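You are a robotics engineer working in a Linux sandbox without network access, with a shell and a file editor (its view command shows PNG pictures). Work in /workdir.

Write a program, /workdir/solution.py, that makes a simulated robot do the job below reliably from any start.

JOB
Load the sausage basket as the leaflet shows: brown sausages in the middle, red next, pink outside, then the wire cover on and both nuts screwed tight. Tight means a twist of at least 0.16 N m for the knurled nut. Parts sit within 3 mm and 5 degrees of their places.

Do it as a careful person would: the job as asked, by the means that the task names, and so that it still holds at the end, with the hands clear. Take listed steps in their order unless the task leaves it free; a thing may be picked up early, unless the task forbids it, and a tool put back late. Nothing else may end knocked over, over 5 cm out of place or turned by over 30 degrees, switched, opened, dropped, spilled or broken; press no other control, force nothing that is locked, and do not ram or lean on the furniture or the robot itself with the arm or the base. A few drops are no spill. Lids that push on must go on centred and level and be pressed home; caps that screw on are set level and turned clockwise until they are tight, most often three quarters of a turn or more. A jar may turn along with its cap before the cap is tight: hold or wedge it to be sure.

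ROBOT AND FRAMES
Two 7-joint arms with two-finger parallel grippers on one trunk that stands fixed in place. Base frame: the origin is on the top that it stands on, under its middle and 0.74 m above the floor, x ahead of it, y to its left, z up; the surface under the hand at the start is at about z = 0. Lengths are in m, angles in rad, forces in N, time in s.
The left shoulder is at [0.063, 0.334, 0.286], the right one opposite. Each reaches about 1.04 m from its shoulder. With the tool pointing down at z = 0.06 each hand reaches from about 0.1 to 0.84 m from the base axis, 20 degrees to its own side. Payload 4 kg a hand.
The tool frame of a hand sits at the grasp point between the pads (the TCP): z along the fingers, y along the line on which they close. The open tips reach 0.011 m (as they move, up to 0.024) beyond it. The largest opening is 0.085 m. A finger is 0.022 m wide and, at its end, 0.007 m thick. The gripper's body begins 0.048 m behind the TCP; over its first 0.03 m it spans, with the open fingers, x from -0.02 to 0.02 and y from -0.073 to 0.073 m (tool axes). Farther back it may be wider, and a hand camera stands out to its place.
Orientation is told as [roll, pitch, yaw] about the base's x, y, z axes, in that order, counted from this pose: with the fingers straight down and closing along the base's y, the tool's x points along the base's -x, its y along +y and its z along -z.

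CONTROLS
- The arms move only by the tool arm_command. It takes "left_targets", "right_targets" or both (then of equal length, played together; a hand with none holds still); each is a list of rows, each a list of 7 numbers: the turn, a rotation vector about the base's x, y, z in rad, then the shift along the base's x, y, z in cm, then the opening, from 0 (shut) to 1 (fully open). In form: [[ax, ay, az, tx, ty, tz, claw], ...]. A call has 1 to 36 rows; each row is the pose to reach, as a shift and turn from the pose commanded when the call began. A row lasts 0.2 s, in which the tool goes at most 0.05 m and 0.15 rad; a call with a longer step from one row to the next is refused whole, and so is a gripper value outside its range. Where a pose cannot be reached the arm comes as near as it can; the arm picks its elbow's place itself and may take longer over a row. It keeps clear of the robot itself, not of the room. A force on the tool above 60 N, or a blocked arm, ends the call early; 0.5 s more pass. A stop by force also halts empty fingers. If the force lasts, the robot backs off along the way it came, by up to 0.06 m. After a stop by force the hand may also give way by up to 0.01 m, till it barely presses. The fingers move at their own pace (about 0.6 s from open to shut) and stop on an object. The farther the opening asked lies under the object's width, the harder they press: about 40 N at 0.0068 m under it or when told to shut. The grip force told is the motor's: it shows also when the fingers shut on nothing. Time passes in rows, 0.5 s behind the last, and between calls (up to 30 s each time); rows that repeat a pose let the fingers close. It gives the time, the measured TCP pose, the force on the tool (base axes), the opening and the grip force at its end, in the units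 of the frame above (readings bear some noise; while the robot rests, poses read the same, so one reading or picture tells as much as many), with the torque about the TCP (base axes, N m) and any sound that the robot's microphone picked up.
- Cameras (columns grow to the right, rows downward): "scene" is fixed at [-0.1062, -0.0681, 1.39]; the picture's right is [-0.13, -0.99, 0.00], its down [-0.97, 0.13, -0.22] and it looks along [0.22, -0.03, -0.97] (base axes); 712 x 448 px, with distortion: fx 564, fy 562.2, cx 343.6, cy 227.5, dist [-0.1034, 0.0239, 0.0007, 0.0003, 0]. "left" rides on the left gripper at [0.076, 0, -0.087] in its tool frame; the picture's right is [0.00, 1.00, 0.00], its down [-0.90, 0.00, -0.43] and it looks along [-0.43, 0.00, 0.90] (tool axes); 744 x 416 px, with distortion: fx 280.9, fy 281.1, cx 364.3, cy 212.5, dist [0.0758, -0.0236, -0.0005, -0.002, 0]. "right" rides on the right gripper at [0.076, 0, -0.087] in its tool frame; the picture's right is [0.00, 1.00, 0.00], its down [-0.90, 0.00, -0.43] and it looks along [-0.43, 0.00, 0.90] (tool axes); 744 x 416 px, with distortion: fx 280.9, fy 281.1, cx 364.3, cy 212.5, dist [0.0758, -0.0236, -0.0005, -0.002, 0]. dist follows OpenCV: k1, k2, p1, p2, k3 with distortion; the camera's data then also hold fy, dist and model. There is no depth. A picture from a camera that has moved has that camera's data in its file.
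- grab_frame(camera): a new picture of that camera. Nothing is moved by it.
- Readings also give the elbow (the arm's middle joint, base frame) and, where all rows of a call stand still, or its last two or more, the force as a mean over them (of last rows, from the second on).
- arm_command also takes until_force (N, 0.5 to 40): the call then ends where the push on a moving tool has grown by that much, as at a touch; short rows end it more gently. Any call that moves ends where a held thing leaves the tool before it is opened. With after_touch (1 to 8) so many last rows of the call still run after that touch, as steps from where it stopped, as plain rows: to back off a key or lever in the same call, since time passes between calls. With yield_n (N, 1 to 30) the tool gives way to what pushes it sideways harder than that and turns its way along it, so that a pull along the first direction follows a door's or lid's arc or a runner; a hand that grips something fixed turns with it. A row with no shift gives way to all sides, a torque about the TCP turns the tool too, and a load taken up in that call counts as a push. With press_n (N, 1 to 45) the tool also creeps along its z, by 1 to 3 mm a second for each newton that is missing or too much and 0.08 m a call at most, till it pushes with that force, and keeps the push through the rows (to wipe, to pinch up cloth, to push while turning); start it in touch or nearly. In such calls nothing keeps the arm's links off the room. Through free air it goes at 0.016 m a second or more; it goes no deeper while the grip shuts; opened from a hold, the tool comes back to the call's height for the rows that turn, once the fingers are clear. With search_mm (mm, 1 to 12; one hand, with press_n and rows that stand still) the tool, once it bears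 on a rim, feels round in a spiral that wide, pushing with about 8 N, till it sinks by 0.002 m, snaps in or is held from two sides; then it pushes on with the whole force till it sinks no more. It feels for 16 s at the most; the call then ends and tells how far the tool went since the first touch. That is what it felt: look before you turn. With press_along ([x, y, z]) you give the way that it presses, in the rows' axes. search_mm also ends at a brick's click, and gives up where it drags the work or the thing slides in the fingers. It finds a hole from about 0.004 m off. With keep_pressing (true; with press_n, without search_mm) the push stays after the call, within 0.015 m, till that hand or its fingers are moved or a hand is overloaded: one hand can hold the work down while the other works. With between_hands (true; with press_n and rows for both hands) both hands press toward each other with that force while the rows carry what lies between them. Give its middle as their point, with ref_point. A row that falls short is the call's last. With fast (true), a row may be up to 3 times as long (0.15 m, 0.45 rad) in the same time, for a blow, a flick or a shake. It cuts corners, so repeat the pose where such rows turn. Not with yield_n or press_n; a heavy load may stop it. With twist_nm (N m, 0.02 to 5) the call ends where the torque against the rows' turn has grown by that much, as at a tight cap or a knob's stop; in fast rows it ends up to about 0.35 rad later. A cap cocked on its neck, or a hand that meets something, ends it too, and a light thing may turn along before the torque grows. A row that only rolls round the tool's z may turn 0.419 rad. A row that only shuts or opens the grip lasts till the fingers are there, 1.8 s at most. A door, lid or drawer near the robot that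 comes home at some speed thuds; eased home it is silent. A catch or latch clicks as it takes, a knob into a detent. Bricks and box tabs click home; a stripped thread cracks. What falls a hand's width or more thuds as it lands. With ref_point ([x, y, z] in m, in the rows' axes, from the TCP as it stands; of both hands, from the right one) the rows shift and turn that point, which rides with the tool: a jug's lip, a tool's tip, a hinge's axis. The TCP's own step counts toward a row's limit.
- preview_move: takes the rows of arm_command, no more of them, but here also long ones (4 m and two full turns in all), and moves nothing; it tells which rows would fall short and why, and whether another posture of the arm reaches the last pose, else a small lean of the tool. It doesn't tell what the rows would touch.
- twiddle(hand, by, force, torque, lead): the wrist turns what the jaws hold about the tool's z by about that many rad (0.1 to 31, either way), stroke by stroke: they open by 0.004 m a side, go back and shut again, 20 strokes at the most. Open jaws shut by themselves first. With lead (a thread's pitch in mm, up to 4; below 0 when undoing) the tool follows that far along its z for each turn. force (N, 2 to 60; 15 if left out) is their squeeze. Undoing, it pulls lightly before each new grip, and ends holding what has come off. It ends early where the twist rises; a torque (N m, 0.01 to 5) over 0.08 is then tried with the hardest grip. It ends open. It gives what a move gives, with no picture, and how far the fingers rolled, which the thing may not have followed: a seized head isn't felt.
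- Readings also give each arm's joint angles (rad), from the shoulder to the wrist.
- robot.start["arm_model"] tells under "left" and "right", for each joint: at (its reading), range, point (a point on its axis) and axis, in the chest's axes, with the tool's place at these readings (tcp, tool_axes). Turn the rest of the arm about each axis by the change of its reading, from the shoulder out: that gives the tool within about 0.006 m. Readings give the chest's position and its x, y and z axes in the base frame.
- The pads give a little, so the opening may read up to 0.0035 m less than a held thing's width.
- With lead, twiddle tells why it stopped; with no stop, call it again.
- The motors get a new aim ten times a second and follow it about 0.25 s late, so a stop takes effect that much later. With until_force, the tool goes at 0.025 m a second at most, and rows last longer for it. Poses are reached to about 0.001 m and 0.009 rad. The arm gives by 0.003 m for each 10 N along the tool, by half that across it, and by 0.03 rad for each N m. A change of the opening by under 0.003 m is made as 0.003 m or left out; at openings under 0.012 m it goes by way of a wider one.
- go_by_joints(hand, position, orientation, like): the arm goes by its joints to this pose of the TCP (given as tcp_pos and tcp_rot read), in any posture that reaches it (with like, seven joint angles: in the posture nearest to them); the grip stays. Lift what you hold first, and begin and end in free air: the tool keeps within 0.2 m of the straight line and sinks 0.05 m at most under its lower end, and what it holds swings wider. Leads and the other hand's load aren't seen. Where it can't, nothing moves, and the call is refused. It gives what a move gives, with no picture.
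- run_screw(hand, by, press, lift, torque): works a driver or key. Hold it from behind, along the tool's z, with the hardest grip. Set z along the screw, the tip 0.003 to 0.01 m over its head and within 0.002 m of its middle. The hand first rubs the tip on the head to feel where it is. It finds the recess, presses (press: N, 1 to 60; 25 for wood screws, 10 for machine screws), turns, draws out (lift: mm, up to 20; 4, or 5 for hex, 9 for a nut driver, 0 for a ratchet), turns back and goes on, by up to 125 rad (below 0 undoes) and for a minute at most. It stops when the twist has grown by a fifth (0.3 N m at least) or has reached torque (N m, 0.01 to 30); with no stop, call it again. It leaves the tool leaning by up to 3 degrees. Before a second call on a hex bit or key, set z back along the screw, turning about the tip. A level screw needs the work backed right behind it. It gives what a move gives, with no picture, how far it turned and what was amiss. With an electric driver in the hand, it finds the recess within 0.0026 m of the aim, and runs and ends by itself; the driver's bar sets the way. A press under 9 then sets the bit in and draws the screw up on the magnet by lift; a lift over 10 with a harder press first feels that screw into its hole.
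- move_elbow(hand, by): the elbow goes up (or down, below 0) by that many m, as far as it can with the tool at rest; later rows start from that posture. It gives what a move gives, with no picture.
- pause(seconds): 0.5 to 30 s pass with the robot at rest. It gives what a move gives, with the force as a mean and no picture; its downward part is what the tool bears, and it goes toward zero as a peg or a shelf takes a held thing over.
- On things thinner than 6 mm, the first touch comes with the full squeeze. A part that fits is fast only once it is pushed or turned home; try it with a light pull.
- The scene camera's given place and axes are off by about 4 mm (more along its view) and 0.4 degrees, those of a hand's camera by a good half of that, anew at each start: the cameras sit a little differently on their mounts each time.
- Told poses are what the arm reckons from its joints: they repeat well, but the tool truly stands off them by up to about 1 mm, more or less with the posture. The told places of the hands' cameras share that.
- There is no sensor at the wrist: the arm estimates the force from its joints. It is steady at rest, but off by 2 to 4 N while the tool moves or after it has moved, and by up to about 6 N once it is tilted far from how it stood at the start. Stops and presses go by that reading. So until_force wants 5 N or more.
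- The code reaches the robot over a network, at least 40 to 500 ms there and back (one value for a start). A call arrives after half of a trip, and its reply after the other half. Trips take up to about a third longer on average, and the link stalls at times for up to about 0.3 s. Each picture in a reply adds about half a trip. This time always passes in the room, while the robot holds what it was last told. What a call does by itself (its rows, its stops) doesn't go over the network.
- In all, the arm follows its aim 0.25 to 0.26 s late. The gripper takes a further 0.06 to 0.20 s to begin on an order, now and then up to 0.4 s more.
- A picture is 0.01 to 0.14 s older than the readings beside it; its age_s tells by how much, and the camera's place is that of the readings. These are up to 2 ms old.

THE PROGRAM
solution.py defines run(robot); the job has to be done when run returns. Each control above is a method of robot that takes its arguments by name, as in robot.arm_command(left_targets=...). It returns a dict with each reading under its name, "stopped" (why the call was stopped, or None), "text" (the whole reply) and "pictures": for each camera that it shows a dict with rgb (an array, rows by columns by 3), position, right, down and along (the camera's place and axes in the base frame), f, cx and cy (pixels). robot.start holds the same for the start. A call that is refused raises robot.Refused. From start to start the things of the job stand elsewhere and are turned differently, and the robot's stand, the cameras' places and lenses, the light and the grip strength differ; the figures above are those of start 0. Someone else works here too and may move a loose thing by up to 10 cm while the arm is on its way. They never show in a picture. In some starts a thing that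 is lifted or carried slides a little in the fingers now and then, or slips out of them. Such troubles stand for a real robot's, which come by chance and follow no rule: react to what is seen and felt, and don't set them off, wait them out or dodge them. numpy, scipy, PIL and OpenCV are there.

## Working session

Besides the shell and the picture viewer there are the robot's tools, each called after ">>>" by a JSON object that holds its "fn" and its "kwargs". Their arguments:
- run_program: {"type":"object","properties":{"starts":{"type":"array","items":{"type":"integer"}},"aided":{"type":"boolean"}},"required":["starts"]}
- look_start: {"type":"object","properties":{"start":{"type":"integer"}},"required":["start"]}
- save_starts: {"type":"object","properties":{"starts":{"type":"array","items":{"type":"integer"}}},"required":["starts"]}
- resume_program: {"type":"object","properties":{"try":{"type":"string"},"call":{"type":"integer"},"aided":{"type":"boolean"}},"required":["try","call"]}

Start 0 reads:
time: 0.0
left_tcp_pos: [0.541, -0.0513, 0.3201]
left_tcp_rot: [0.0, 0.001, 0.002]
left_ft_force: [0.0, 0.0, 0.0]
left_moment: [0.0, 0.0, 0.0]
left_opening: 0.0852
left_grip_force: 0.0
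left_joint angles: [0.688, 0.806, 0.066, 0.595, -0.047, 1.742, 2.491]
left_elbow: [0.298, 0.1411, 0.5772]
right_tcp_pos: [0.373, -0.4535, 0.3132]
right_tcp_rot: [0.002, 0.0, 0.0]
right_ft_force: [0.0, 0.0, 0.0]
right_moment: [0.0, 0.0, 0.0]
right_opening: 0.0852
right_grip_force: 0.0
right_joint angles: [0.005, 0.073, 0.419, 1.77, -0.031, 1.306, -2.719]
right_elbow: [0.093, -0.3358, 0.7049]
chest position: [-0.0002, -0.0001, 0.2858]
chest axes: [[1.0, -0.0002, 0.0], [0.0002, 1.0, 0.0], [0.0, 0.0, 1.0]]
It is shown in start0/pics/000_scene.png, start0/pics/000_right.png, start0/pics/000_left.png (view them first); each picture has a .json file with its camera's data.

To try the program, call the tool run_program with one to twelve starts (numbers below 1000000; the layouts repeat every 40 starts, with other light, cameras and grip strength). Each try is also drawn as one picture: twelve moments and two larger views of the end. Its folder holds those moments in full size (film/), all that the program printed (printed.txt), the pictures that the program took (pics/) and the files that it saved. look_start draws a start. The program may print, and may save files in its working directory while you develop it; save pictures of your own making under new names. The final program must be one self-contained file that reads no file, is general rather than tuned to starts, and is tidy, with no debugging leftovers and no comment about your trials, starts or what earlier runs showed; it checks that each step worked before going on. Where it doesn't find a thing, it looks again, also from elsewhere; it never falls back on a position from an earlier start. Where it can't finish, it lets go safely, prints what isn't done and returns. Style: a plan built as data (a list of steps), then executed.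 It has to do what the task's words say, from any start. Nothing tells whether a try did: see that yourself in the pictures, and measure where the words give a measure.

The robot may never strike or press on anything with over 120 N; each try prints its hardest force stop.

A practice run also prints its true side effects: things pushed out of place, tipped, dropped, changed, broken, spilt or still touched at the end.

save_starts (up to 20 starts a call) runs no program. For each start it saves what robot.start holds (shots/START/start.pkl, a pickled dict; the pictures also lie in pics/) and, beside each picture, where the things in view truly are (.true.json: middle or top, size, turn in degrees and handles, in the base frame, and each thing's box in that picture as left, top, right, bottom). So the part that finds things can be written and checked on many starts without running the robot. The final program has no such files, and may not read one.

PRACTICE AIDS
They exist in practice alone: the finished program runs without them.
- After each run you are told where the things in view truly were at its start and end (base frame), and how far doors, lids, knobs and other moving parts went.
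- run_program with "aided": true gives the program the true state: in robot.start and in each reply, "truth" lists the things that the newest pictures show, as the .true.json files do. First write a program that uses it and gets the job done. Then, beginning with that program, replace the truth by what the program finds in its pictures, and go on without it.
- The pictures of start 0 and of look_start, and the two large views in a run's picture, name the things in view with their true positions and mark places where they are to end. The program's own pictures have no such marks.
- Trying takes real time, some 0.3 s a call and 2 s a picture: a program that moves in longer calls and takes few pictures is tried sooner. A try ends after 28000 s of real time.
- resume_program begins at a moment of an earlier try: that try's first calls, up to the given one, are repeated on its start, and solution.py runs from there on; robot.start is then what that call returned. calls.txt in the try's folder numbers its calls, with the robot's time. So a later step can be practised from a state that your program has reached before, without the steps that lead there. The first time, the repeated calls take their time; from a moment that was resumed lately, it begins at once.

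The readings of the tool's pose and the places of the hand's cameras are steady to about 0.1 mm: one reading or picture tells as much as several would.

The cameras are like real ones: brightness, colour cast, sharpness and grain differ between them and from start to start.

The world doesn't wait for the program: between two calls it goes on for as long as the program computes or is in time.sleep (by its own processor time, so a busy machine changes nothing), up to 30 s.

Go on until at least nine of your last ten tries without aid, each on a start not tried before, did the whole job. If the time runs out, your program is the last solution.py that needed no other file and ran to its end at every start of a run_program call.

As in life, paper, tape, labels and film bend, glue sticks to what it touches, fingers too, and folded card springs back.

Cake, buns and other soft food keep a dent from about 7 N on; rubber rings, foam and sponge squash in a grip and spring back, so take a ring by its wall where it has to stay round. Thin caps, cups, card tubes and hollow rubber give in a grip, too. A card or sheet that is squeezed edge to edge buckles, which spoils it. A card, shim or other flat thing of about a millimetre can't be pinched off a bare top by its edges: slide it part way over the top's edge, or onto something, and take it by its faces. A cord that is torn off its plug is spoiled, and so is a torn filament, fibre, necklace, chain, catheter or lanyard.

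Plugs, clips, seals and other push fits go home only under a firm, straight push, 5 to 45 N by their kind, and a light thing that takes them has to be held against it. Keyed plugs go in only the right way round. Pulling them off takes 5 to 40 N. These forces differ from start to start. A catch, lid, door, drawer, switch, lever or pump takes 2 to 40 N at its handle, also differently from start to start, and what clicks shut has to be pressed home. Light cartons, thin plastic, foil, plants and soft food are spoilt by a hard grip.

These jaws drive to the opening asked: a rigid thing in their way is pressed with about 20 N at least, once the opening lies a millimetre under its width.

```bash
cd /workdir; ls -laR . | head -50; cat start0/pics/*.json; nproc; free -g; python3 -c "import cv2, scipy, numpy; print(cv2.__version__, scipy.__version__, numpy.__version__)"; pip list 2>/dev/null
```

```text
.:
total 16
drwxr-xr-x  4 agent agent 4096 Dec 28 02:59 .
drwxr-xr-x 22 root  root  4096 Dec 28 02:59 ..
drwxr-xr-x  2 agent agent 4096 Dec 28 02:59 pics
drwxr-xr-x  3 agent agent 4096 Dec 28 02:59 start0

./pics:
total 8
drwxr-xr-x 2 agent agent 4096 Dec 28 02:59 .
drwxr-xr-x 4 agent agent 4096 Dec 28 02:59 ..

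./start0:
total 12
drwxr-xr-x 3 agent agent 4096 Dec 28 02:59 .
drwxr-xr-x 4 agent agent 4096 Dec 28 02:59 ..
drwxr-xr-x 2 agent agent 4096 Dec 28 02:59 pics

./start0/pics:
total 1388
drwxr-xr-x 2 agent agent   4096 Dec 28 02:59 .
drwxr-xr-x 3 agent agent   4096 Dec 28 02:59 ..
-rw-r--r-- 1 agent agent    273 Jan  1  1970 000_left.json
-rw-r--r-- 1 agent agent 444439 Jan  1  1970 000_left.png
-rw-r--r-- 1 agent agent    275 Jan  1  1970 000_right.json
-rw-r--r-- 1 agent agent 468990 Jan  1  1970 000_right.png
-rw-r--r-- 1 agent agent    277 Jan  1  1970 000_scene.json
-rw-r--r-- 1 agent agent 482994 Jan  1  1970 000_scene.png
{"position": [0.4666, -0.0518, 0.4075], "right": [0.0001, 1.0, 0.0001], "down": [0.9028, -0.0001, 0.4299], "along": [0.4299, -0.0, -0.9028], "f": 280.9, "cx": 364.3, "cy": 212.5, "fy": 281.1, "dist": [0.0758, -0.0236, -0.0005, -0.002, 0], "model": "radial", "age_s": 0.041}{"position": [0.2976, -0.4537, 0.3997], "right": [0.0014, 1.0, 0.0006], "down": [0.9027, -0.0015, 0.4303], "along": [0.4303, -0.0001, -0.9027], "f": 280.9, "cx": 364.3, "cy": 212.5, "fy": 281.1, "dist": [0.0758, -0.0236, -0.0005, -0.002, 0], "model": "radial", "age_s": 0.05}{"position": [-0.1062, -0.0681, 1.39], "right": [-0.1322, -0.9912, 0.0], "down": [-0.9659, 0.1288, -0.2246], "along": [0.2226, -0.0297, -0.9745], "f": 564.0, "cx": 343.6, "cy": 227.5, "fy": 562.2, "dist": [-0.1034, 0.0239, 0.0007, 0.0003, 0], "model": "radial", "age_s": 0.042}2
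               total        used        free      shared  buff/cache   available
Mem:               3           0           3           0           0           3
Swap:              0           0           0
4.12.0 1.16.1 2.3.5
```

View /workdir/start0/pics/000_scene.png

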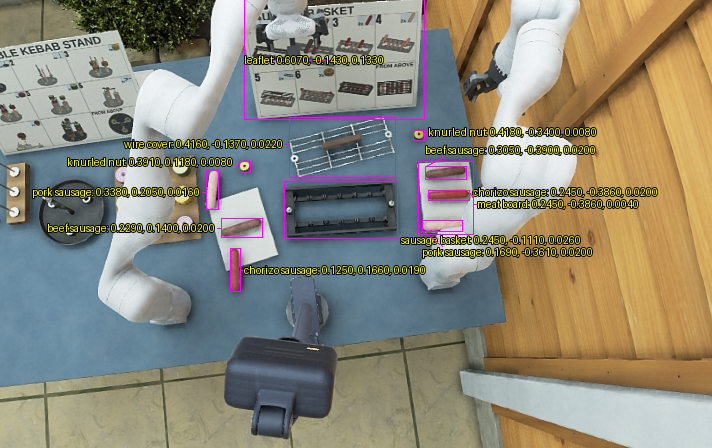

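View /workdir/start0/pics/000_right.png

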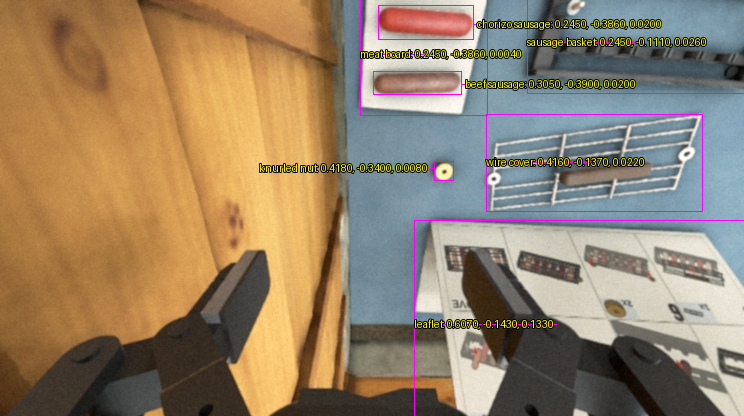

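View /workdir/start0/pics/000_left.png

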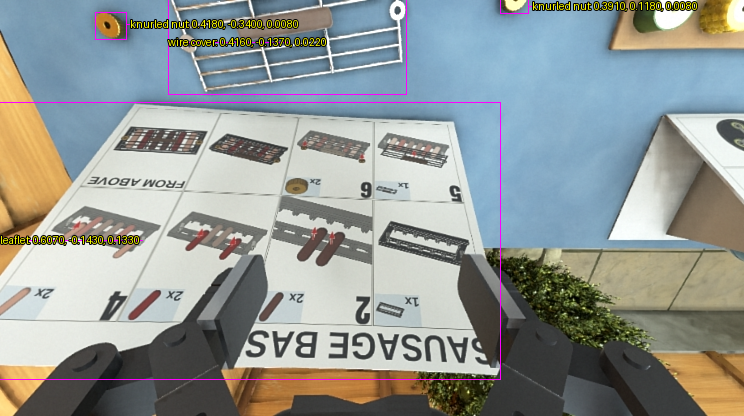

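>>> {"fn": "save_starts", "kwargs": {"starts": [0,1,2,3,4,5,6,7,8,9,10,11,12,13,14,15,16,17,18,19]}}

```text
shots/0: start.pkl, pics/000_scene.true.json, pics/000_right.true.json, pics/000_left.true.json
shots/1: start.pkl, pics/000_scene.true.json, pics/000_right.true.json, pics/000_left.true.json
shots/2: start.pkl, pics/000_scene.true.json, pics/000_right.true.json, pics/000_left.true.json
shots/3: start.pkl, pics/000_scene.true.json, pics/000_right.true.json, pics/000_left.true.json
shots/4: start.pkl, pics/000_scene.true.json, pics/000_right.true.json, pics/000_left.true.json
shots/5: start.pkl, pics/000_scene.true.json, pics/000_right.true.json, pics/000_left.true.json
shots/6: start.pkl, pics/000_scene.true.json, pics/000_right.true.json, pics/000_left.true.json
shots/7: start.pkl, pics/000_scene.true.json, pics/000_right.true.json, pics/000_left.true.json
shots/8: start.pkl, pics/000_scene.true.json, pics/000_right.true.json, pics/000_left.true.json
shots/9: start.pkl, pics/000_scene.true.json, pics/000_right.true.json, pics/000_left.true.json
shots/10: start.pkl, pics/000_scene.true.json, pics/000_right.true.json, pics/000_left.true.json
shots/11: start.pkl, pics/000_scene.true.json, pics/000_right.true.json, pics/000_left.true.json
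shots/12: start.pkl, pics/000_scene.true.json, pics/000_right.true.json, pics/000_left.true.json
shots/13: start.pkl, pics/000_scene.true.json, pics/000_right.true.json, pics/000_left.true.json
shots/14: start.pkl, pics/000_scene.true.json, pics/000_right.true.json, pics/000_left.true.json
shots/15: start.pkl, pics/000_scene.true.json, pics/000_right.true.json, pics/000_left.true.json
shots/16: start.pkl, pics/000_scene.true.json, pics/000_right.true.json, pics/000_left.true.json
shots/17: start.pkl, pics/000_scene.true.json, pics/000_right.true.json, pics/000_left.true.json
shots/18: start.pkl, pics/000_scene.true.json, pics/000_right.true.json, pics/000_left.true.json
shots/19: start.pkl, pics/000_scene.true.json, pics/000_right.true.json, pics/000_left.true.json
```

>>> {"fn": "look_start", "kwargs": {"start": 1}}

```text
time: 0.0
left_tcp_pos: [0.542, -0.035, 0.2834]
left_tcp_rot: [0.0, 0.0, 0.0]
left_ft_force: [0.0, 0.0, 0.0]
left_moment: [0.0, 0.0, 0.0]
left_opening: 0.0853
left_grip_force: 0.0
left_joint angles: [0.586, 0.77, -0.162, 0.796, 0.113, 1.583, 2.44]
left_elbow: [0.306, 0.1732, 0.5891]
right_tcp_pos: [0.3803, -0.4985, 0.2689]
right_tcp_rot: [0.0, 0.0, 0.0]
right_ft_force: [0.0, 0.0, 0.0]
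right_moment: [0.0, 0.0, 0.0]
right_opening: 0.0853
right_grip_force: 0.1
right_joint angles: [0.014, 0.183, 0.599, 1.812, -0.11, 1.18, -2.524]
right_elbow: [0.1399, -0.3351, 0.6989]
chest position: [-0.0, -0.0, 0.2859]
chest axes: [[1.0, 0.0, 0.0], [0.0, 1.0, 0.0], [0.0, 0.0, 1.0]]
pictures: runs/002_start1/pics/000_scene.png, runs/002_start1/pics/000_right.png, runs/002_start1/pics/000_left.png
```

>>> {"fn": "save_starts", "kwargs": {"starts": [20,21,22,23,24,25,26,27,28,29,30,31,32,33,34,35,36,37,38,39]}}

```text
shots/20: start.pkl, pics/000_scene.true.json, pics/000_right.true.json, pics/000_left.true.json
shots/21: start.pkl, pics/000_scene.true.json, pics/000_right.true.json, pics/000_left.true.json
shots/22: start.pkl, pics/000_scene.true.json, pics/000_right.true.json, pics/000_left.true.json
shots/23: start.pkl, pics/000_scene.true.json, pics/000_right.true.json, pics/000_left.true.json
shots/24: start.pkl, pics/000_scene.true.json, pics/000_right.true.json, pics/000_left.true.json
shots/25: start.pkl, pics/000_scene.true.json, pics/000_right.true.json, pics/000_left.true.json
shots/26: start.pkl, pics/000_scene.true.json, pics/000_right.true.json, pics/000_left.true.json
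shots/27: start.pkl, pics/000_scene.true.json, pics/000_right.true.json, pics/000_left.true.json
shots/28: start.pkl, pics/000_scene.true.json, pics/000_right.true.json, pics/000_left.true.json
shots/29: start.pkl, pics/000_scene.true.json, pics/000_right.true.json, pics/000_left.true.json
shots/30: start.pkl, pics/000_scene.true.json, pics/000_right.true.json, pics/000_left.true.json
shots/31: start.pkl, pics/000_scene.true.json, pics/000_right.true.json, pics/000_left.true.json
shots/32: start.pkl, pics/000_scene.true.json, pics/000_right.true.json, pics/000_left.true.json
shots/33: start.pkl, pics/000_scene.true.json, pics/000_right.true.json, pics/000_left.true.json
shots/34: start.pkl, pics/000_scene.true.json, pics/000_right.true.json, pics/000_left.true.json
shots/35: start.pkl, pics/000_scene.true.json, pics/000_right.true.json, pics/000_left.true.json
shots/36: start.pkl, pics/000_scene.true.json, pics/000_right.true.json, pics/000_left.true.json
shots/37: start.pkl, pics/000_scene.true.json, pics/000_right.true.json, pics/000_left.true.json
shots/38: start.pkl, pics/000_scene.true.json, pics/000_right.true.json, pics/000_left.true.json
shots/39: start.pkl, pics/000_scene.true.json, pics/000_right.true.json, pics/000_left.true.json
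```

```bash
cd /workdir; ls shots/0 shots/0/pics; cat shots/0/pics/000_scene.true.json; echo; python3 -c "
import pickle
d=pickle.load(open('shots/0/start.pkl','rb'))
for k,v in d.items():
    if k=='pictures':
        for c,p in v.items():
            print(c,{a:(b if a!='rgb' else b.shape) for a,b in p.items()})
    else: print(k,repr(v))
"
```

```text
shots/0:
pics
start.pkl

shots/0/pics:
000_left.json
000_left.png
000_left.true.json
000_right.json
000_right.png
000_right.true.json
000_scene.json
000_scene.png
000_scene.true.json
{"time_s": 0.0, "things": [{"name": "sausage basket", "centre": [0.245, -0.111, 0.026], "size": [0.274, 0.126, 0.052], "yaw": -94.0, "tilt": 0, "foot_top_z": [0.0, 0.052], "box": [284, 181, 397, 238]}, {"name": "pork sausage", "centre": [0.338, 0.205, 0.016], "size": [0.023, 0.106, 0.023], "yaw": 81.0, "tilt": 7, "foot_top_z": [-0.002, 0.034], "box": [206, 170, 218, 209]}, {"name": "chorizo sausage", "centre": [0.125, 0.166, 0.019], "size": [0.023, 0.106, 0.023], "yaw": 85.0, "tilt": 11, "foot_top_z": [-0.003, 0.04], "box": [230, 248, 240, 291]}, {"name": "beef sausage", "centre": [0.229, 0.14, 0.02], "size": [0.023, 0.106, 0.023], "yaw": 11.0, "tilt": 0, "foot_top_z": [0.008, 0.031], "box": [221, 218, 262, 237]}, {"name": "beef sausage", "centre": [0.305, -0.39, 0.02], "size": [0.023, 0.106, 0.023], "yaw": 1.0, "tilt": 0, "foot_top_z": [0.008, 0.031], "box": [425, 166, 466, 179]}, {"name": "chorizo sausage", "centre": [0.245, -0.386, 0.02], "size": [0.023, 0.106, 0.023], "yaw": -4.0, "tilt": 0, "foot_top_z": [0.008, 0.031], "box": [428, 190, 469, 200]}, {"name": "pork sausage", "centre": [0.169, -0.361, 0.02], "size": [0.023, 0.106, 0.023], "yaw": 177.0, "tilt": 0, "foot_top_z": [0.008, 0.031], "box": [422, 220, 462, 231]}, {"name": "wire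 cover", "centre": [0.416, -0.137, 0.022], "size": [0.273, 0.104, 0.043], "yaw": -82.0, "tilt": 0, "foot_top_z": [0.0, 0.043], "handles": [[0.416, -0.137, 0.035]], "box": [289, 117, 395, 177]}, {"name": "knurled nut", "centre": [0.391, 0.118, 0.008], "size": [0.025, 0.025, 0.016], "yaw": 122.0, "tilt": 0, "foot_top_z": [0.0, 0.016], "box": [239, 161, 250, 172]}, {"name": "knurled nut", "centre": [0.418, -0.34, 0.008], "size": [0.025, 0.025, 0.016], "yaw": -72.0, "tilt": 0, "foot_top_z": [0.0, 0.016], "box": [413, 130, 424, 140]}, {"name": "leaflet", "centre": [0.607, -0.143, 0.133], "size": [0.42, 0.193, 0.265], "yaw": -93.0, "tilt": 0, "foot_top_z": [0.0, 0.265], "box": [244, -1, 424, 119]}, {"name": "meat board", "centre": [0.245, -0.386, 0.004], "size": [0.135, 0.185, 0.008], "yaw": -94.0, "tilt": 0, "foot_top_z": [0.0, 0.008], "box": [418, 161, 473, 234]}]}
stopped None
text 'time: 0.0\nleft_tcp_pos: [0.541, -0.0513, 0.3201]\nleft_tcp_rot: [0.0, 0.001, 0.002]\nleft_ft_force: [0.0, 0.0, 0.0]\nleft_moment: [0.0, 0.0, 0.0]\nleft_opening: 0.0852\nleft_grip_force: 0.0\nleft_joint angles: [0.688, 0.806, 0.066, 0.595, -0.047, 1.742, 2.491]\nleft_elbow: [0.298, 0.1411, 0.5772]\nright_tcp_pos: [0.373, -0.4535, 0.3132]\nright_tcp_rot: [0.002, 0.0, 0.0]\nright_ft_force: [0.0, 0.0, 0.0]\nright_moment: [0.0, 0.0, 0.0]\nright_opening: 0.0852\nright_grip_force: 0.0\nright_joint angles: [0.005, 0.073, 0.419, 1.77, -0.031, 1.306, -2.719]\nright_elbow: [0.093, -0.3358, 0.7049]\nchest position: [-0.0002, -0.0001, 0.2858]\nchest axes: [[1.0, -0.0002, 0.0], [0.0002, 1.0, 0.0], [0.0, 0.0, 1.0]]'
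time 0.0
left_tcp_pos [0.541, -0.0513, 0.3201]
left_tcp_rot [0.0, 0.001, 0.002]
left_ft_force [0.0, 0.0, 0.0]
left_moment [0.0, 0.0, 0.0]
left_opening 0.0852
left_grip_force 0.0
left_joint angles [0.688, 0.806, 0.066, 0.595, -0.047, 1.742, 2.491]
left_elbow [0.298, 0.1411, 0.5772]
right_tcp_pos [0.373, -0.4535, 0.3132]
right_tcp_rot [0.002, 0.0, 0.0]
right_ft_force [0.0, 0.0, 0.0]
right_moment [0.0, 0.0, 0.0]
right_opening 0.0852
right_grip_force 0.0
right_joint angles [0.005, 0.073, 0.419, 1.77, -0.031, 1.306, -2.719]
right_elbow [0.093, -0.3358, 0.7049]
chest position [-0.0002, -0.0001, 0.2858]
chest axes [[1.0, -0.0002, 0.0], [0.0002, 1.0, 0.0], [0.0, 0.0, 1.0]]
scene {'position': array([-0.1062, -0.0681,  1.39  ]), 'right': array([-0.1322, -0.9912,  0.    ]), 'down': array([-0.9659,  0.1288, -0.2246]), 'along': array([ 0.2226, -0.0297, -0.9745]), 'f': 564.0, 'cx': 343.6, 'cy': 227.5, 'fy': 562.2, 'dist': array([-0.1034,  0.0239,  0.0007,  0.0003,  0.    ]), 'model': 'radial', 'age_s': 0.042, 'rgb': (448, 712, 3)}
right {'position': array([ 0.2976, -0.4537,  0.3997]), 'right': array([1.4e-03, 1.0e+00, 6.0e-04]), 'down': array([ 0.9027, -0.0015,  0.4303]), 'along': array([ 4.303e-01, -1.000e-04, -9.027e-01]), 'f': 280.9, 'cx': 364.3, 'cy': 212.5, 'fy': 281.1, 'dist': array([ 0.0758, -0.0236, -0.0005, -0.002 ,  0.    ]), 'model': 'radial', 'age_s': 0.05, 'rgb': (416, 744, 3)}
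left {'position': array([ 0.4666, -0.0518,  0.4075]), 'right': array([1.e-04, 1.e+00, 1.e-04]), 'down': array([ 9.028e-01, -1.000e-04,  4.299e-01]), 'along': array([ 0.4299, -0.    , -0.9028]), 'f': 280.9, 'cx': 364.3, 'cy': 212.5, 'fy': 281.1, 'dist': array([ 0.0758, -0.0236, -0.0005, -0.002 ,  0.    ]), 'model': 'radial', 'age_s': 0.041, 'rgb': (416, 744, 3)}
arm_model {'left': {'at': [0.68679, 0.80599, 0.0658, 0.59568, -0.04782, 1.74114, 2.49076], 'range': [[-3.05433, 3.05433], [-2.19911, 2.19911], [-3.05433, 3.05433], [0.03491, 2.53073], [-3.05433, 3.05433], [-2.04204, 2.04204], [-3.05433, 3.05433]], 'point': [[0.06, 0.33, -0.1283], [0.0634, 0.3342, 0.0], [0.1848, 0.2428, 0.1457], [0.2984, 0.1415, 0.2911], [0.4582, 0.0121, 0.326], [0.5412, -0.0511, 0.3439], [0.5411, -0.0512, 0.1765]], 'axis': [[0.0, 0.0, -1.0], [0.6341, 0.7733, 0.0], [0.5579, -0.4575, 0.6924], [0.5976, 0.8004, 0.0474], [0.7849, -0.596, 0.1692], [0.6047, 0.7965, 0.0003], [-0.0001, 0.0005, -1.0]], 'slides': [False, False, False, False, False, False, False], 'tcp': [0.5411, -0.0511, 0.0344], 'tool_axes': [[-1.0, -0.0015, 0.0001], [-0.0015, 1.0, 0.0005], [-0.0001, 0.0005, -1.0]]}, 'right': {'at': [0.00506, 0.07348, 0.41958, 1.76924, -0.03229, 1.30568, -2.71957], 'range': [[-3.05433, 3.05433], [-2.19911, 2.19911], [-3.05433, 3.05433], [0.03491, 2.53073], [-3.05433, 3.05433], [-2.04204, 2.04204], [-3.05433, 3.05433]], 'point': [[0.06, -0.33, -0.1283], [0.06, -0.3354, 0.0], [0.0755, -0.3417, 0.2098], [0.0935, -0.3358, 0.4195], [0.2796, -0.4122, 0.3646], [0.3729, -0.4539, 0.3368], [0.373, -0.4536, 0.1694]], 'axis': [[0.0, 0.0, 1.0], [-0.0051, 1.0, 0.0], [-0.0734, -0.0004, -0.9973], [0.4017, 0.9153, -0.0299], [-0.8805, 0.395, 0.2623], [0.4096, 0.9123, 0.0011], [-0.0002, -0.0012, 1.0]], 'slides': [False, False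, False, False, False, False, False], 'tcp': [0.3731, -0.4534, 0.0273], 'tool_axes': [[-1.0, -0.0001, -0.0002], [-0.0001, 1.0, 0.0012], [0.0002, 0.0012, -1.0]]}}
```

View /workdir/runs/002_start1/pics/000_scene.png

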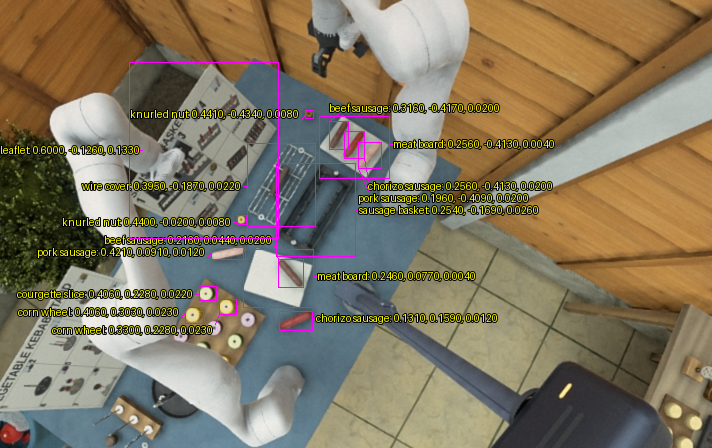

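```bash
cd /workdir; mkdir -p tools tmp; cat > tools/tab.py <<'E'
import json,pickle,numpy as np
for s in range(40):
    d=pickle.load(open(f'shots/{s}/start.pkl','rb'))
    T={}
    for c in ('scene','left','right'):
        for t in json.load(open(f'shots/{s}/pics/000_{c}.true.json'))['things']:
            T[(t['name'],tuple(t['centre']))]=t
    p=d['pictures']['scene']
    print('START',s,'L',d['left_tcp_pos'],'R',d['right_tcp_pos'],'cam',np.round(p['position'],2),p['rgb'].shape,p['f'], d['pictures']['left']['rgb'].shape, d['pictures']['left']['f'])
    for k,t in sorted(T.items()):
        if s<12 and any(w in t['name'] for w in('sausage','nut','cover','meat','leaflet')):
            print('    ',t['name'],t['centre'],t['size'],t['yaw'],t['tilt'])
E
python3 tools/tab.py
```

```text
START 0 L [0.541, -0.0513, 0.3201] R [0.373, -0.4535, 0.3132] cam [-0.11 -0.07  1.39] (448, 712, 3) 564.0 (416, 744, 3) 280.9
     beef sausage [0.229, 0.14, 0.02] [0.023, 0.106, 0.023] 11.0 0
     beef sausage [0.305, -0.39, 0.02] [0.023, 0.106, 0.023] 1.0 0
     chorizo sausage [0.125, 0.166, 0.019] [0.023, 0.106, 0.023] 85.0 11
     chorizo sausage [0.245, -0.386, 0.02] [0.023, 0.106, 0.023] -4.0 0
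     knurled nut [0.391, 0.118, 0.008] [0.025, 0.025, 0.016] 122.0 0
     knurled nut [0.418, -0.34, 0.008] [0.025, 0.025, 0.016] -72.0 0
     leaflet [0.607, -0.143, 0.133] [0.42, 0.193, 0.265] -93.0 0
     meat board [0.245, -0.386, 0.004] [0.135, 0.185, 0.008] -94.0 0
     pork sausage [0.169, -0.361, 0.02] [0.023, 0.106, 0.023] 177.0 0
     pork sausage [0.338, 0.205, 0.016] [0.023, 0.106, 0.023] 81.0 7
     sausage basket [0.245, -0.111, 0.026] [0.274, 0.126, 0.052] -94.0 0
     wire cover [0.416, -0.137, 0.022] [0.273, 0.104, 0.043] -82.0 0
START 1 L [0.542, -0.035, 0.2834] R [0.3803, -0.4985, 0.2689] cam [ 0.07 -0.03  1.06] (448, 712, 3) 342.2 (416, 744, 3) 280.9
     beef sausage [0.216, 0.044, 0.02] [0.023, 0.106, 0.023] 72.0 0
     beef sausage [0.316, -0.417, 0.02] [0.023, 0.106, 0.023] 1.0 0
     chorizo sausage [0.131, 0.159, 0.012] [0.023, 0.106, 0.023] -35.0 0
     chorizo sausage [0.256, -0.413, 0.02] [0.023, 0.106, 0.023] -4.0 0
     knurled nut [0.44, -0.02, 0.008] [0.025, 0.025, 0.016] -85.0 0
     knurled nut [0.441, -0.434, 0.008] [0.025, 0.025, 0.016] 85.0 0
     leaflet [0.6, -0.126, 0.133] [0.42, 0.193, 0.265] -88.0 0
     meat board [0.246, 0.077, 0.004] [0.135, 0.185, 0.008] -76.0 0
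     meat board [0.256, -0.413, 0.004] [0.135, 0.185, 0.008] -94.0 0
     pork sausage [0.196, -0.409, 0.02] [0.023, 0.106, 0.023] -9.0 0
     pork sausage [0.421, 0.091, 0.012] [0.023, 0.106, 0.023] 133.0 0
     sausage basket [0.254, -0.169, 0.026] [0.274, 0.126, 0.052] -90.0 0
     wire cover [0.395, -0.187, 0.022] [0.273, 0.104, 0.043] -89.0 0
START 2 L [0.3673, 0.0798, 0.3216] R [0.4147, -0.1988, 0.2942] cam [-0.09  0.18  1.04] (448, 712, 3) 463.8 (416, 744, 3) 280.9
     beef sausage [0.301, 0.244, 0.02] [0.023, 0.106, 0.023] 0.0 0
     beef sausage [0.305, -0.294, 0.02] [0.023, 0.106, 0.023] 5.0 0
     chorizo sausage [0.198, 0.209, 0.018] [0.023, 0.106, 0.023] 81.0 9
     chorizo sausage [0.245, -0.294, 0.02] [0.023, 0.106, 0.023] 0.0 0
     knurled nut [0.128, 0.155, 0.008] [0.025, 0.025, 0.016] 21.0 0
     knurled nut [0.254, -0.188, 0.008] [0.025, 0.025, 0.016] -179.0 0
     leaflet [0.541, -0.034, 0.133] [0.42, 0.193, 0.265] -92.0 0
     meat board [0.245, -0.294, 0.004] [0.135, 0.185, 0.008] -90.0 0
     meat board [0.301, 0.244, 0.004] [0.135, 0.185, 0.008] -90.0 0
     pork sausage [0.022, -0.16, 0.012] [0.023, 0.106, 0.023] 28.0 0
     pork sausage [0.414, 0.245, 0.017] [0.023, 0.106, 0.023] 86.0 8
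     sausage basket [0.225, -0.014, 0.026] [0.274, 0.126, 0.052] -91.0 0
     wire cover [0.365, -0.02, 0.022] [0.273, 0.104, 0.043] -90.0 0
START 3 L [0.5428, 0.0189, 0.3244] R [0.3542, -0.4123, 0.2716] cam [-0.08 -0.21  1.07] (448, 712, 3) 434.7 (416, 744, 3) 280.9
     beef sausage [0.224, 0.156, 0.02] [0.023, 0.106, 0.023] -162.0 0
     beef sausage [0.309, -0.329, 0.02] [0.023, 0.106, 0.023] -3.0 0
     chorizo sausage [0.089, 0.173, 0.012] [0.023, 0.106, 0.023] 64.0 0
     chorizo sausage [0.53, -0.353, 0.012] [0.023, 0.106, 0.023] -77.0 0
     knurled nut [0.17, 0.014, 0.008] [0.025, 0.025, 0.016] 37.0 0
     knurled nut [0.48, -0.296, 0.008] [0.025, 0.025, 0.016] -140.0 0
     leaflet [0.587, -0.046, 0.133] [0.42, 0.193, 0.265] -90.0 0
     meat board [0.25, -0.322, 0.004] [0.135, 0.185, 0.008] -98.0 0
     meat board [0.302, 0.161, 0.004] [0.135, 0.185, 0.008] -91.0 0
     pork sausage [0.19, -0.314, 0.02] [0.023, 0.106, 0.023] -13.0 0
     pork sausage [0.379, 0.172, 0.02] [0.023, 0.106, 0.023] -38.0 0
     sausage basket [0.27, -0.066, 0.026] [0.274, 0.126, 0.052] -90.0 0
     wire cover [0.422, -0.066, 0.022] [0.273, 0.104, 0.043] -90.0 0
START 4 L [0.5418, -0.0385, 0.2896] R [0.0623, -0.6776, 0.3359] cam [-0.19 -0.18  1.43] (448, 712, 3) 560.2 (416, 744, 3) 280.9
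     beef sausage [0.163, -0.167, 0.02] [0.023, 0.106, 0.023] 4.0 0
     beef sausage [0.217, -0.656, 0.02] [0.023, 0.106, 0.023] -1.0 0
     chorizo sausage [0.051, -0.156, 0.017] [0.023, 0.106, 0.023] 60.0 9
     chorizo sausage [0.157, -0.649, 0.02] [0.023, 0.106, 0.023] -6.0 0
     knurled nut [0.052, -0.406, 0.008] [0.025, 0.025, 0.016] 168.0 0
     knurled nut [0.407, -0.253, 0.008] [0.025, 0.025, 0.016] -48.0 0
     leaflet [0.564, 0.255, 0.133] [0.42, 0.193, 0.265] -90.0 0
     meat board [0.157, -0.649, 0.004] [0.135, 0.185, 0.008] -96.0 0
     pork sausage [0.07, -0.662, 0.02] [0.023, 0.106, 0.023] 6.0 0
     pork sausage [0.288, -0.114, 0.016] [0.023, 0.106, 0.023] -83.0 6
     sausage basket [0.211, -0.408, 0.026] [0.274, 0.126, 0.052] -95.0 0
     wire cover [0.364, -0.45, 0.022] [0.273, 0.104, 0.043] -89.0 0
START 5 L [0.3642, 0.094, 0.3355] R [0.4766, -0.3703, 0.3045] cam [-0.14  0.14  1.01] (448, 712, 3) 380.9 (416, 744, 3) 280.9
     beef sausage [0.182, 0.159, 0.02] [0.023, 0.106, 0.023] 1.0 0
     beef sausage [0.398, -0.322, 0.02] [0.023, 0.106, 0.023] -176.0 0
     chorizo sausage [0.073, 0.219, 0.017] [0.023, 0.106, 0.023] 63.0 9
     chorizo sausage [0.301, -0.297, 0.02] [0.023, 0.106, 0.023] 7.0 0
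     knurled nut [0.352, 0.135, 0.008] [0.025, 0.025, 0.016] 141.0 0
     knurled nut [0.448, -0.26, 0.008] [0.025, 0.025, 0.016] -28.0 0
     leaflet [0.604, -0.08, 0.133] [0.42, 0.193, 0.265] -89.0 0
     meat board [0.182, 0.159, 0.004] [0.135, 0.185, 0.008] -89.0 0
     meat board [0.308, -0.318, 0.004] [0.135, 0.185, 0.008] -94.0 0
     pork sausage [0.064, -0.181, 0.012] [0.023, 0.106, 0.023] 98.0 0
     pork sausage [0.44, 0.208, 0.012] [0.023, 0.106, 0.023] -56.0 0
     sausage basket [0.265, -0.067, 0.026] [0.274, 0.126, 0.052] -96.0 0
     wire cover [0.421, -0.082, 0.022] [0.273, 0.104, 0.043] -90.0 0
START 6 L [0.436, 0.1469, 0.3047] R [0.408, -0.2123, 0.3213] cam [-0.11 -0.19  1.4 ] (448, 712, 3) 564.0 (416, 744, 3) 280.9
     beef sausage [0.244, 0.204, 0.02] [0.023, 0.106, 0.023] -3.0 0
     beef sausage [0.348, -0.314, 0.02] [0.023, 0.106, 0.023] 8.0 0
     chorizo sausage [0.159, 0.236, 0.02] [0.023, 0.106, 0.023] -42.0 0
     chorizo sausage [0.288, -0.316, 0.02] [0.023, 0.106, 0.023] 3.0 0
     knurled nut [0.41, 0.157, 0.008] [0.025, 0.025, 0.016] 0.0 0
     knurled nut [0.437, -0.368, 0.008] [0.025, 0.025, 0.016] -122.0 0
     leaflet [0.614, -0.044, 0.133] [0.42, 0.193, 0.265] -91.0 0
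     meat board [0.244, 0.204, 0.004] [0.135, 0.185, 0.008] -93.0 0
     meat board [0.288, -0.316, 0.004] [0.135, 0.185, 0.008] -87.0 0
     pork sausage [0.098, -0.178, 0.012] [0.023, 0.106, 0.023] -44.0 0
     pork sausage [0.304, 0.201, 0.02] [0.023, 0.106, 0.023] -8.0 0
     sausage basket [0.266, -0.058, 0.026] [0.274, 0.126, 0.052] -95.0 0
     wire cover [0.43, -0.072, 0.022] [0.273, 0.104, 0.043] -86.0 0
START 7 L [0.3749, 0.0308, 0.2789] R [0.4917, -0.3598, 0.2868] cam [-0.06 -0.    1.06] (448, 712, 3) 551.8 (416, 744, 3) 280.9
     beef sausage [0.266, 0.143, 0.02] [0.023, 0.106, 0.023] 140.0 0
     beef sausage [0.278, -0.325, 0.02] [0.023, 0.106, 0.023] -2.0 0
     chorizo sausage [0.373, 0.26, 0.012] [0.023, 0.106, 0.023] 99.0 0
     chorizo sausage [0.429, -0.386, 0.012] [0.023, 0.106, 0.023] -95.0 0
     knurled nut [0.142, 0.182, 0.008] [0.025, 0.025, 0.016] -138.0 0
     knurled nut [0.383, -0.248, 0.008] [0.025, 0.025, 0.016] -4.0 0
     leaflet [0.606, 0.041, 0.133] [0.42, 0.193, 0.265] -91.0 0
     meat board [0.218, -0.318, 0.004] [0.135, 0.185, 0.008] -97.0 0
     meat board [0.305, 0.161, 0.004] [0.135, 0.185, 0.008] -88.0 0
     pork sausage [0.158, -0.311, 0.02] [0.023, 0.106, 0.023] -12.0 0
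     pork sausage [0.387, 0.162, 0.02] [0.023, 0.106, 0.023] -81.0 0
     sausage basket [0.234, -0.08, 0.026] [0.274, 0.126, 0.052] -91.0 0
     wire cover [0.412, -0.069, 0.022] [0.273, 0.104, 0.043] -89.0 0
START 8 L [0.3753, -0.0339, 0.2699] R [0.4407, -0.4842, 0.3374] cam [0.03 0.3  0.79] (448, 712, 3) 423.7 (416, 744, 3) 280.9
     beef sausage [0.235, -0.032, 0.02] [0.023, 0.106, 0.023] 0.0 0
     beef sausage [0.292, -0.543, 0.02] [0.023, 0.106, 0.023] 6.0 0
     chorizo sausage [0.167, 0.011, 0.02] [0.023, 0.106, 0.023] 17.0 0
     chorizo sausage [0.232, -0.544, 0.02] [0.023, 0.106, 0.023] 1.0 0
     knurled nut [0.369, 0.024, 0.008] [0.025, 0.025, 0.016] 2.0 0
     knurled nut [0.394, -0.417, 0.008] [0.025, 0.025, 0.016] 156.0 0
     leaflet [0.562, -0.296, 0.133] [0.42, 0.193, 0.265] -89.0 0
     meat board [0.235, -0.032, 0.004] [0.135, 0.185, 0.008] -90.0 0
     pork sausage [0.165, -0.516, 0.02] [0.023, 0.106, 0.023] -154.0 0
     pork sausage [0.283, -0.05, 0.02] [0.023, 0.106, 0.023] 177.0 0
     sausage basket [0.198, -0.27, 0.026] [0.274, 0.126, 0.052] -92.0 0
     wire cover [0.395, -0.193, 0.022] [0.273, 0.104, 0.043] -90.0 0
START 9 L [0.3762, -0.0033, 0.2764] R [0.4755, -0.6093, 0.2688] cam [-0.19 -0.47  1.31] (448, 712, 3) 564.0 (416, 744, 3) 280.9
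     beef sausage [0.291, -0.007, 0.02] [0.023, 0.106, 0.023] 4.0 0
     beef sausage [0.436, -0.508, 0.012] [0.023, 0.106, 0.023] -148.0 0
     chorizo sausage [0.183, -0.061, 0.017] [0.023, 0.106, 0.023] 108.0 8
     chorizo sausage [0.286, -0.522, 0.02] [0.023, 0.106, 0.023] 3.0 0
     knurled nut [0.111, 0.012, 0.008] [0.025, 0.025, 0.016] -164.0 0
     knurled nut [0.125, -0.412, 0.008] [0.025, 0.025, 0.016] -3.0 0
     meat board [0.291, -0.007, 0.004] [0.135, 0.185, 0.008] -86.0 0
     pork sausage [0.226, -0.525, 0.02] [0.023, 0.106, 0.023] -2.0 0
     pork sausage [0.531, -0.039, 0.012] [0.023, 0.106, 0.023] -86.0 0
     sausage basket [0.246, -0.272, 0.026] [0.274, 0.126, 0.052] -77.0 0
     wire cover [0.413, -0.273, 0.022] [0.273, 0.104, 0.043] -87.0 0
START 10 L [0.3659, 0.0862, 0.3348] R [0.5076, -0.3773, 0.2559] cam [-0.11 -0.02  1.  ] (448, 712, 3) 549.2 (416, 744, 3) 280.9
     beef sausage [0.082, -0.126, 0.012] [0.023, 0.106, 0.023] -28.0 0
     beef sausage [0.401, -0.332, 0.012] [0.023, 0.106, 0.023] -18.0 166
     chorizo sausage [0.26, 0.222, 0.02] [0.023, 0.106, 0.023] 154.0 0
     chorizo sausage [0.451, -0.321, 0.012] [0.023, 0.106, 0.023] -157.0 0
     knurled nut [0.436, 0.141, 0.008] [0.025, 0.025, 0.016] -97.0 0
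     knurled nut [0.46, -0.226, 0.008] [0.025, 0.025, 0.016] -89.0 0
     leaflet [0.613, -0.09, 0.133] [0.42, 0.193, 0.265] -89.0 0
     meat board [0.273, -0.324, 0.004] [0.135, 0.185, 0.008] -94.0 0
     meat board [0.282, 0.188, 0.004] [0.135, 0.185, 0.008] -90.0 0
     pork sausage [0.193, -0.302, 0.02] [0.023, 0.106, 0.023] 72.0 0
     pork sausage [0.334, 0.205, 0.02] [0.023, 0.106, 0.023] -6.0 0
     sausage basket [0.257, -0.082, 0.026] [0.274, 0.126, 0.052] -94.0 0
     wire cover [0.442, -0.059, 0.022] [0.273, 0.104, 0.043] -88.0 0
START 11 L [0.5397, -0.0621, 0.2902] R [0.4097, -0.4711, 0.2869] cam [ 0.   -0.01  1.07] (448, 712, 3) 373.0 (416, 744, 3) 280.9
     beef sausage [0.285, 0.068, 0.02] [0.023, 0.106, 0.023] 0.0 0
     beef sausage [0.309, -0.407, 0.02] [0.023, 0.106, 0.023] 2.0 0
     chorizo sausage [0.105, 0.161, 0.012] [0.023, 0.106, 0.023] -163.0 0
     chorizo sausage [0.249, -0.404, 0.02] [0.023, 0.106, 0.023] -3.0 0
     knurled nut [0.381, -0.472, 0.008] [0.025, 0.025, 0.016] -19.0 0
     knurled nut [0.547, 0.075, 0.008] [0.025, 0.025, 0.016] 42.0 0
     leaflet [0.579, -0.191, 0.133] [0.42, 0.193, 0.265] -90.0 0
     meat board [0.249, -0.404, 0.004] [0.135, 0.185, 0.008] -93.0 0
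     meat board [0.285, 0.068, 0.004] [0.135, 0.185, 0.008] -90.0 0
     pork sausage [0.13, -0.201, 0.012] [0.023, 0.106, 0.023] -6.0 0
     pork sausage [0.441, 0.09, 0.012] [0.023, 0.106, 0.023] -152.0 0
     sausage basket [0.257, -0.173, 0.026] [0.274, 0.126, 0.052] -91.0 0
     wire cover [0.401, -0.166, 0.022] [0.273, 0.104, 0.043] -92.0 0
START 12 L [0.442, 0.1277, 0.2513] R [0.5058, -0.3832, 0.342] cam [-0.09  0.05  1.08] (448, 712, 3) 556.4 (416, 744, 3) 280.9
START 13 L [0.4523, -0.0824, 0.3422] R [0.0671, -0.8045, 0.2437] cam [ 0.05 -0.19  1.05] (448, 712, 3) 433.3 (416, 744, 3) 280.9
START 14 L [0.4353, 0.1484, 0.2627] R [0.5213, -0.3257, 0.2731] cam [0.02 0.08 1.08] (448, 712, 3) 450.1 (416, 744, 3) 280.9
START 15 L [0.5428, -0.0205, 0.3019] R [0.1688, -0.6626, 0.3358] cam [-0.12 -0.24  1.44] (448, 712, 3) 564.0 (416, 744, 3) 280.9
START 16 L [0.4411, 0.1295, 0.2652] R [0.4581, -0.2927, 0.3511] cam [-0.   -0.31  1.04] (448, 712, 3) 479.6 (416, 744, 3) 280.9
START 17 L [0.3762, 0.0086, 0.26] R [0.4999, -0.3551, 0.2577] cam [-0.12  0.16  1.01] (448, 712, 3) 362.2 (416, 744, 3) 280.9
START 18 L [0.4462, 0.1107, 0.3129] R [0.4628, -0.2867, 0.3517] cam [0.05 0.19 1.01] (448, 712, 3) 393.2 (416, 744, 3) 280.9
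START 19 L [0.4537, -0.0746, 0.3525] R [0.4269, -0.6378, 0.2996] cam [ 0.05 -0.12  1.06] (448, 712, 3) 401.8 (416, 744, 3) 280.9
START 20 L [0.4521, 0.0851, 0.2653] R [0.454, -0.2988, 0.2655] cam [ 0.09 -0.28  1.08] (448, 712, 3) 564.0 (416, 744, 3) 280.9
START 21 L [0.5422, 0.0302, 0.3021] R [0.3866, -0.3819, 0.3079] cam [0.02 0.24 1.03] (448, 712, 3) 436.7 (416, 744, 3) 280.9
START 22 L [0.4208, 0.1854, 0.3446] R [0.4183, -0.1908, 0.3009] cam [0.02 0.07 1.08] (448, 712, 3) 448.2 (416, 744, 3) 280.9
START 23 L [0.3742, -0.0387, 0.3445] R [0.4745, -0.584, 0.2543] cam [ 0.07 -0.17  1.14] (448, 712, 3) 384.1 (416, 744, 3) 280.9
START 24 L [0.5362, 0.0847, 0.281] R [0.3745, -0.3934, 0.2474] cam [0.02 0.17 0.95] (448, 712, 3) 419.2 (416, 744, 3) 280.9
START 25 L [0.453, -0.0787, 0.3443] R [0.3737, -0.5032, 0.32] cam [-0.05 -0.75  1.08] (448, 712, 3) 460.2 (416, 744, 3) 280.9
START 26 L [0.4389, 0.1368, 0.2584] R [0.4711, -0.2715, 0.3082] cam [ 0.05 -0.02  1.11] (448, 712, 3) 440.3 (416, 744, 3) 280.9
START 27 L [0.5417, -0.0424, 0.3205] R [0.4206, -0.5127, 0.2781] cam [ 0.09 -0.    1.  ] (448, 712, 3) 471.6 (416, 744, 3) 280.9
START 28 L [0.4513, 0.0859, 0.335] R [0.4623, -0.2857, 0.2829] cam [-0.06 -0.09  1.06] (448, 712, 3) 497.4 (416, 744, 3) 280.9
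START 29 L [0.5423, -0.036, 0.3374] R [0.2074, -0.7823, 0.3049] cam [-0.03 -0.16  1.08] (448, 712, 3) 399.8 (416, 744, 3) 280.9
START 30 L [0.4511, -0.0903, 0.272] R [0.4337, -0.6149, 0.2976] cam [ 0.03 -0.67  1.1 ] (448, 712, 3) 472.2 (416, 744, 3) 280.9
START 31 L [0.4419, 0.1282, 0.2602] R [0.3975, -0.2318, 0.3235] cam [ 0.04 -0.03  1.09] (448, 712, 3) 433.7 (416, 744, 3) 280.9
START 32 L [0.4493, 0.0975, 0.2977] R [0.4728, -0.2681, 0.3247] cam [ 0.02 -0.15  1.06] (448, 712, 3) 410.3 (416, 744, 3) 280.9
START 33 L [0.5361, 0.0856, 0.3516] R [0.5169, -0.3336, 0.2873] cam [-0.06  0.05  1.02] (448, 712, 3) 421.0 (416, 744, 3) 280.9
START 34 L [0.4368, 0.1424, 0.3225] R [0.5062, -0.3347, 0.2536] cam [0.04 0.07 1.06] (448, 712, 3) 403.2 (416, 744, 3) 280.9
START 35 L [0.5432, -0.0243, 0.3049] R [0.0714, -0.678, 0.3421] cam [ 0.04 -0.12  1.09] (448, 712, 3) 438.1 (416, 744, 3) 280.9
START 36 L [0.3768, -0.0039, 0.3475] R [0.4405, -0.49, 0.2482] cam [-0.14 -0.42  1.03] (448, 712, 3) 437.4 (416, 744, 3) 280.9
START 37 L [0.369, -0.0731, 0.345] R [0.4439, -0.497, 0.2476] cam [-0.13 -0.16  1.35] (448, 712, 3) 564.0 (416, 744, 3) 280.9
START 38 L [0.4451, 0.1157, 0.2783] R [0.4125, -0.2035, 0.3048] cam [-0.   -0.02  1.04] (448, 712, 3) 547.0 (416, 744, 3) 280.9
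START 39 L [0.3745, -0.0355, 0.2684] R [0.4004, -0.4989, 0.2931] cam [-0.1  -0.06  1.37] (448, 712, 3) 564.0 (416, 744, 3) 280.9
```

```bash
cd /workdir; cat > tools/mont.py <<'E'
import pickle,numpy as np,cv2
for g in range(0,40,10):
    ims=[]
    for s in range(g,g+10):
        d=pickle.load(open(f'shots/{s}/start.pkl','rb'))
        im=d['pictures']['scene']['rgb']
        im=cv2.resize(im,(640,403))
        cv2.putText(im,str(s),(5,25),0,0.9,(255,255,0),2)
        ims.append(im)
    ims+= [np.zeros_like(ims[0])]*2
    M=np.vstack([np.hstack(ims[i:i+3]) for i in range(0,12,3)])
    cv2.imwrite(f'tmp/mont{g}.png',M[...,::-1])
E
python3 tools/mont.py
```

```text
(no output)
```

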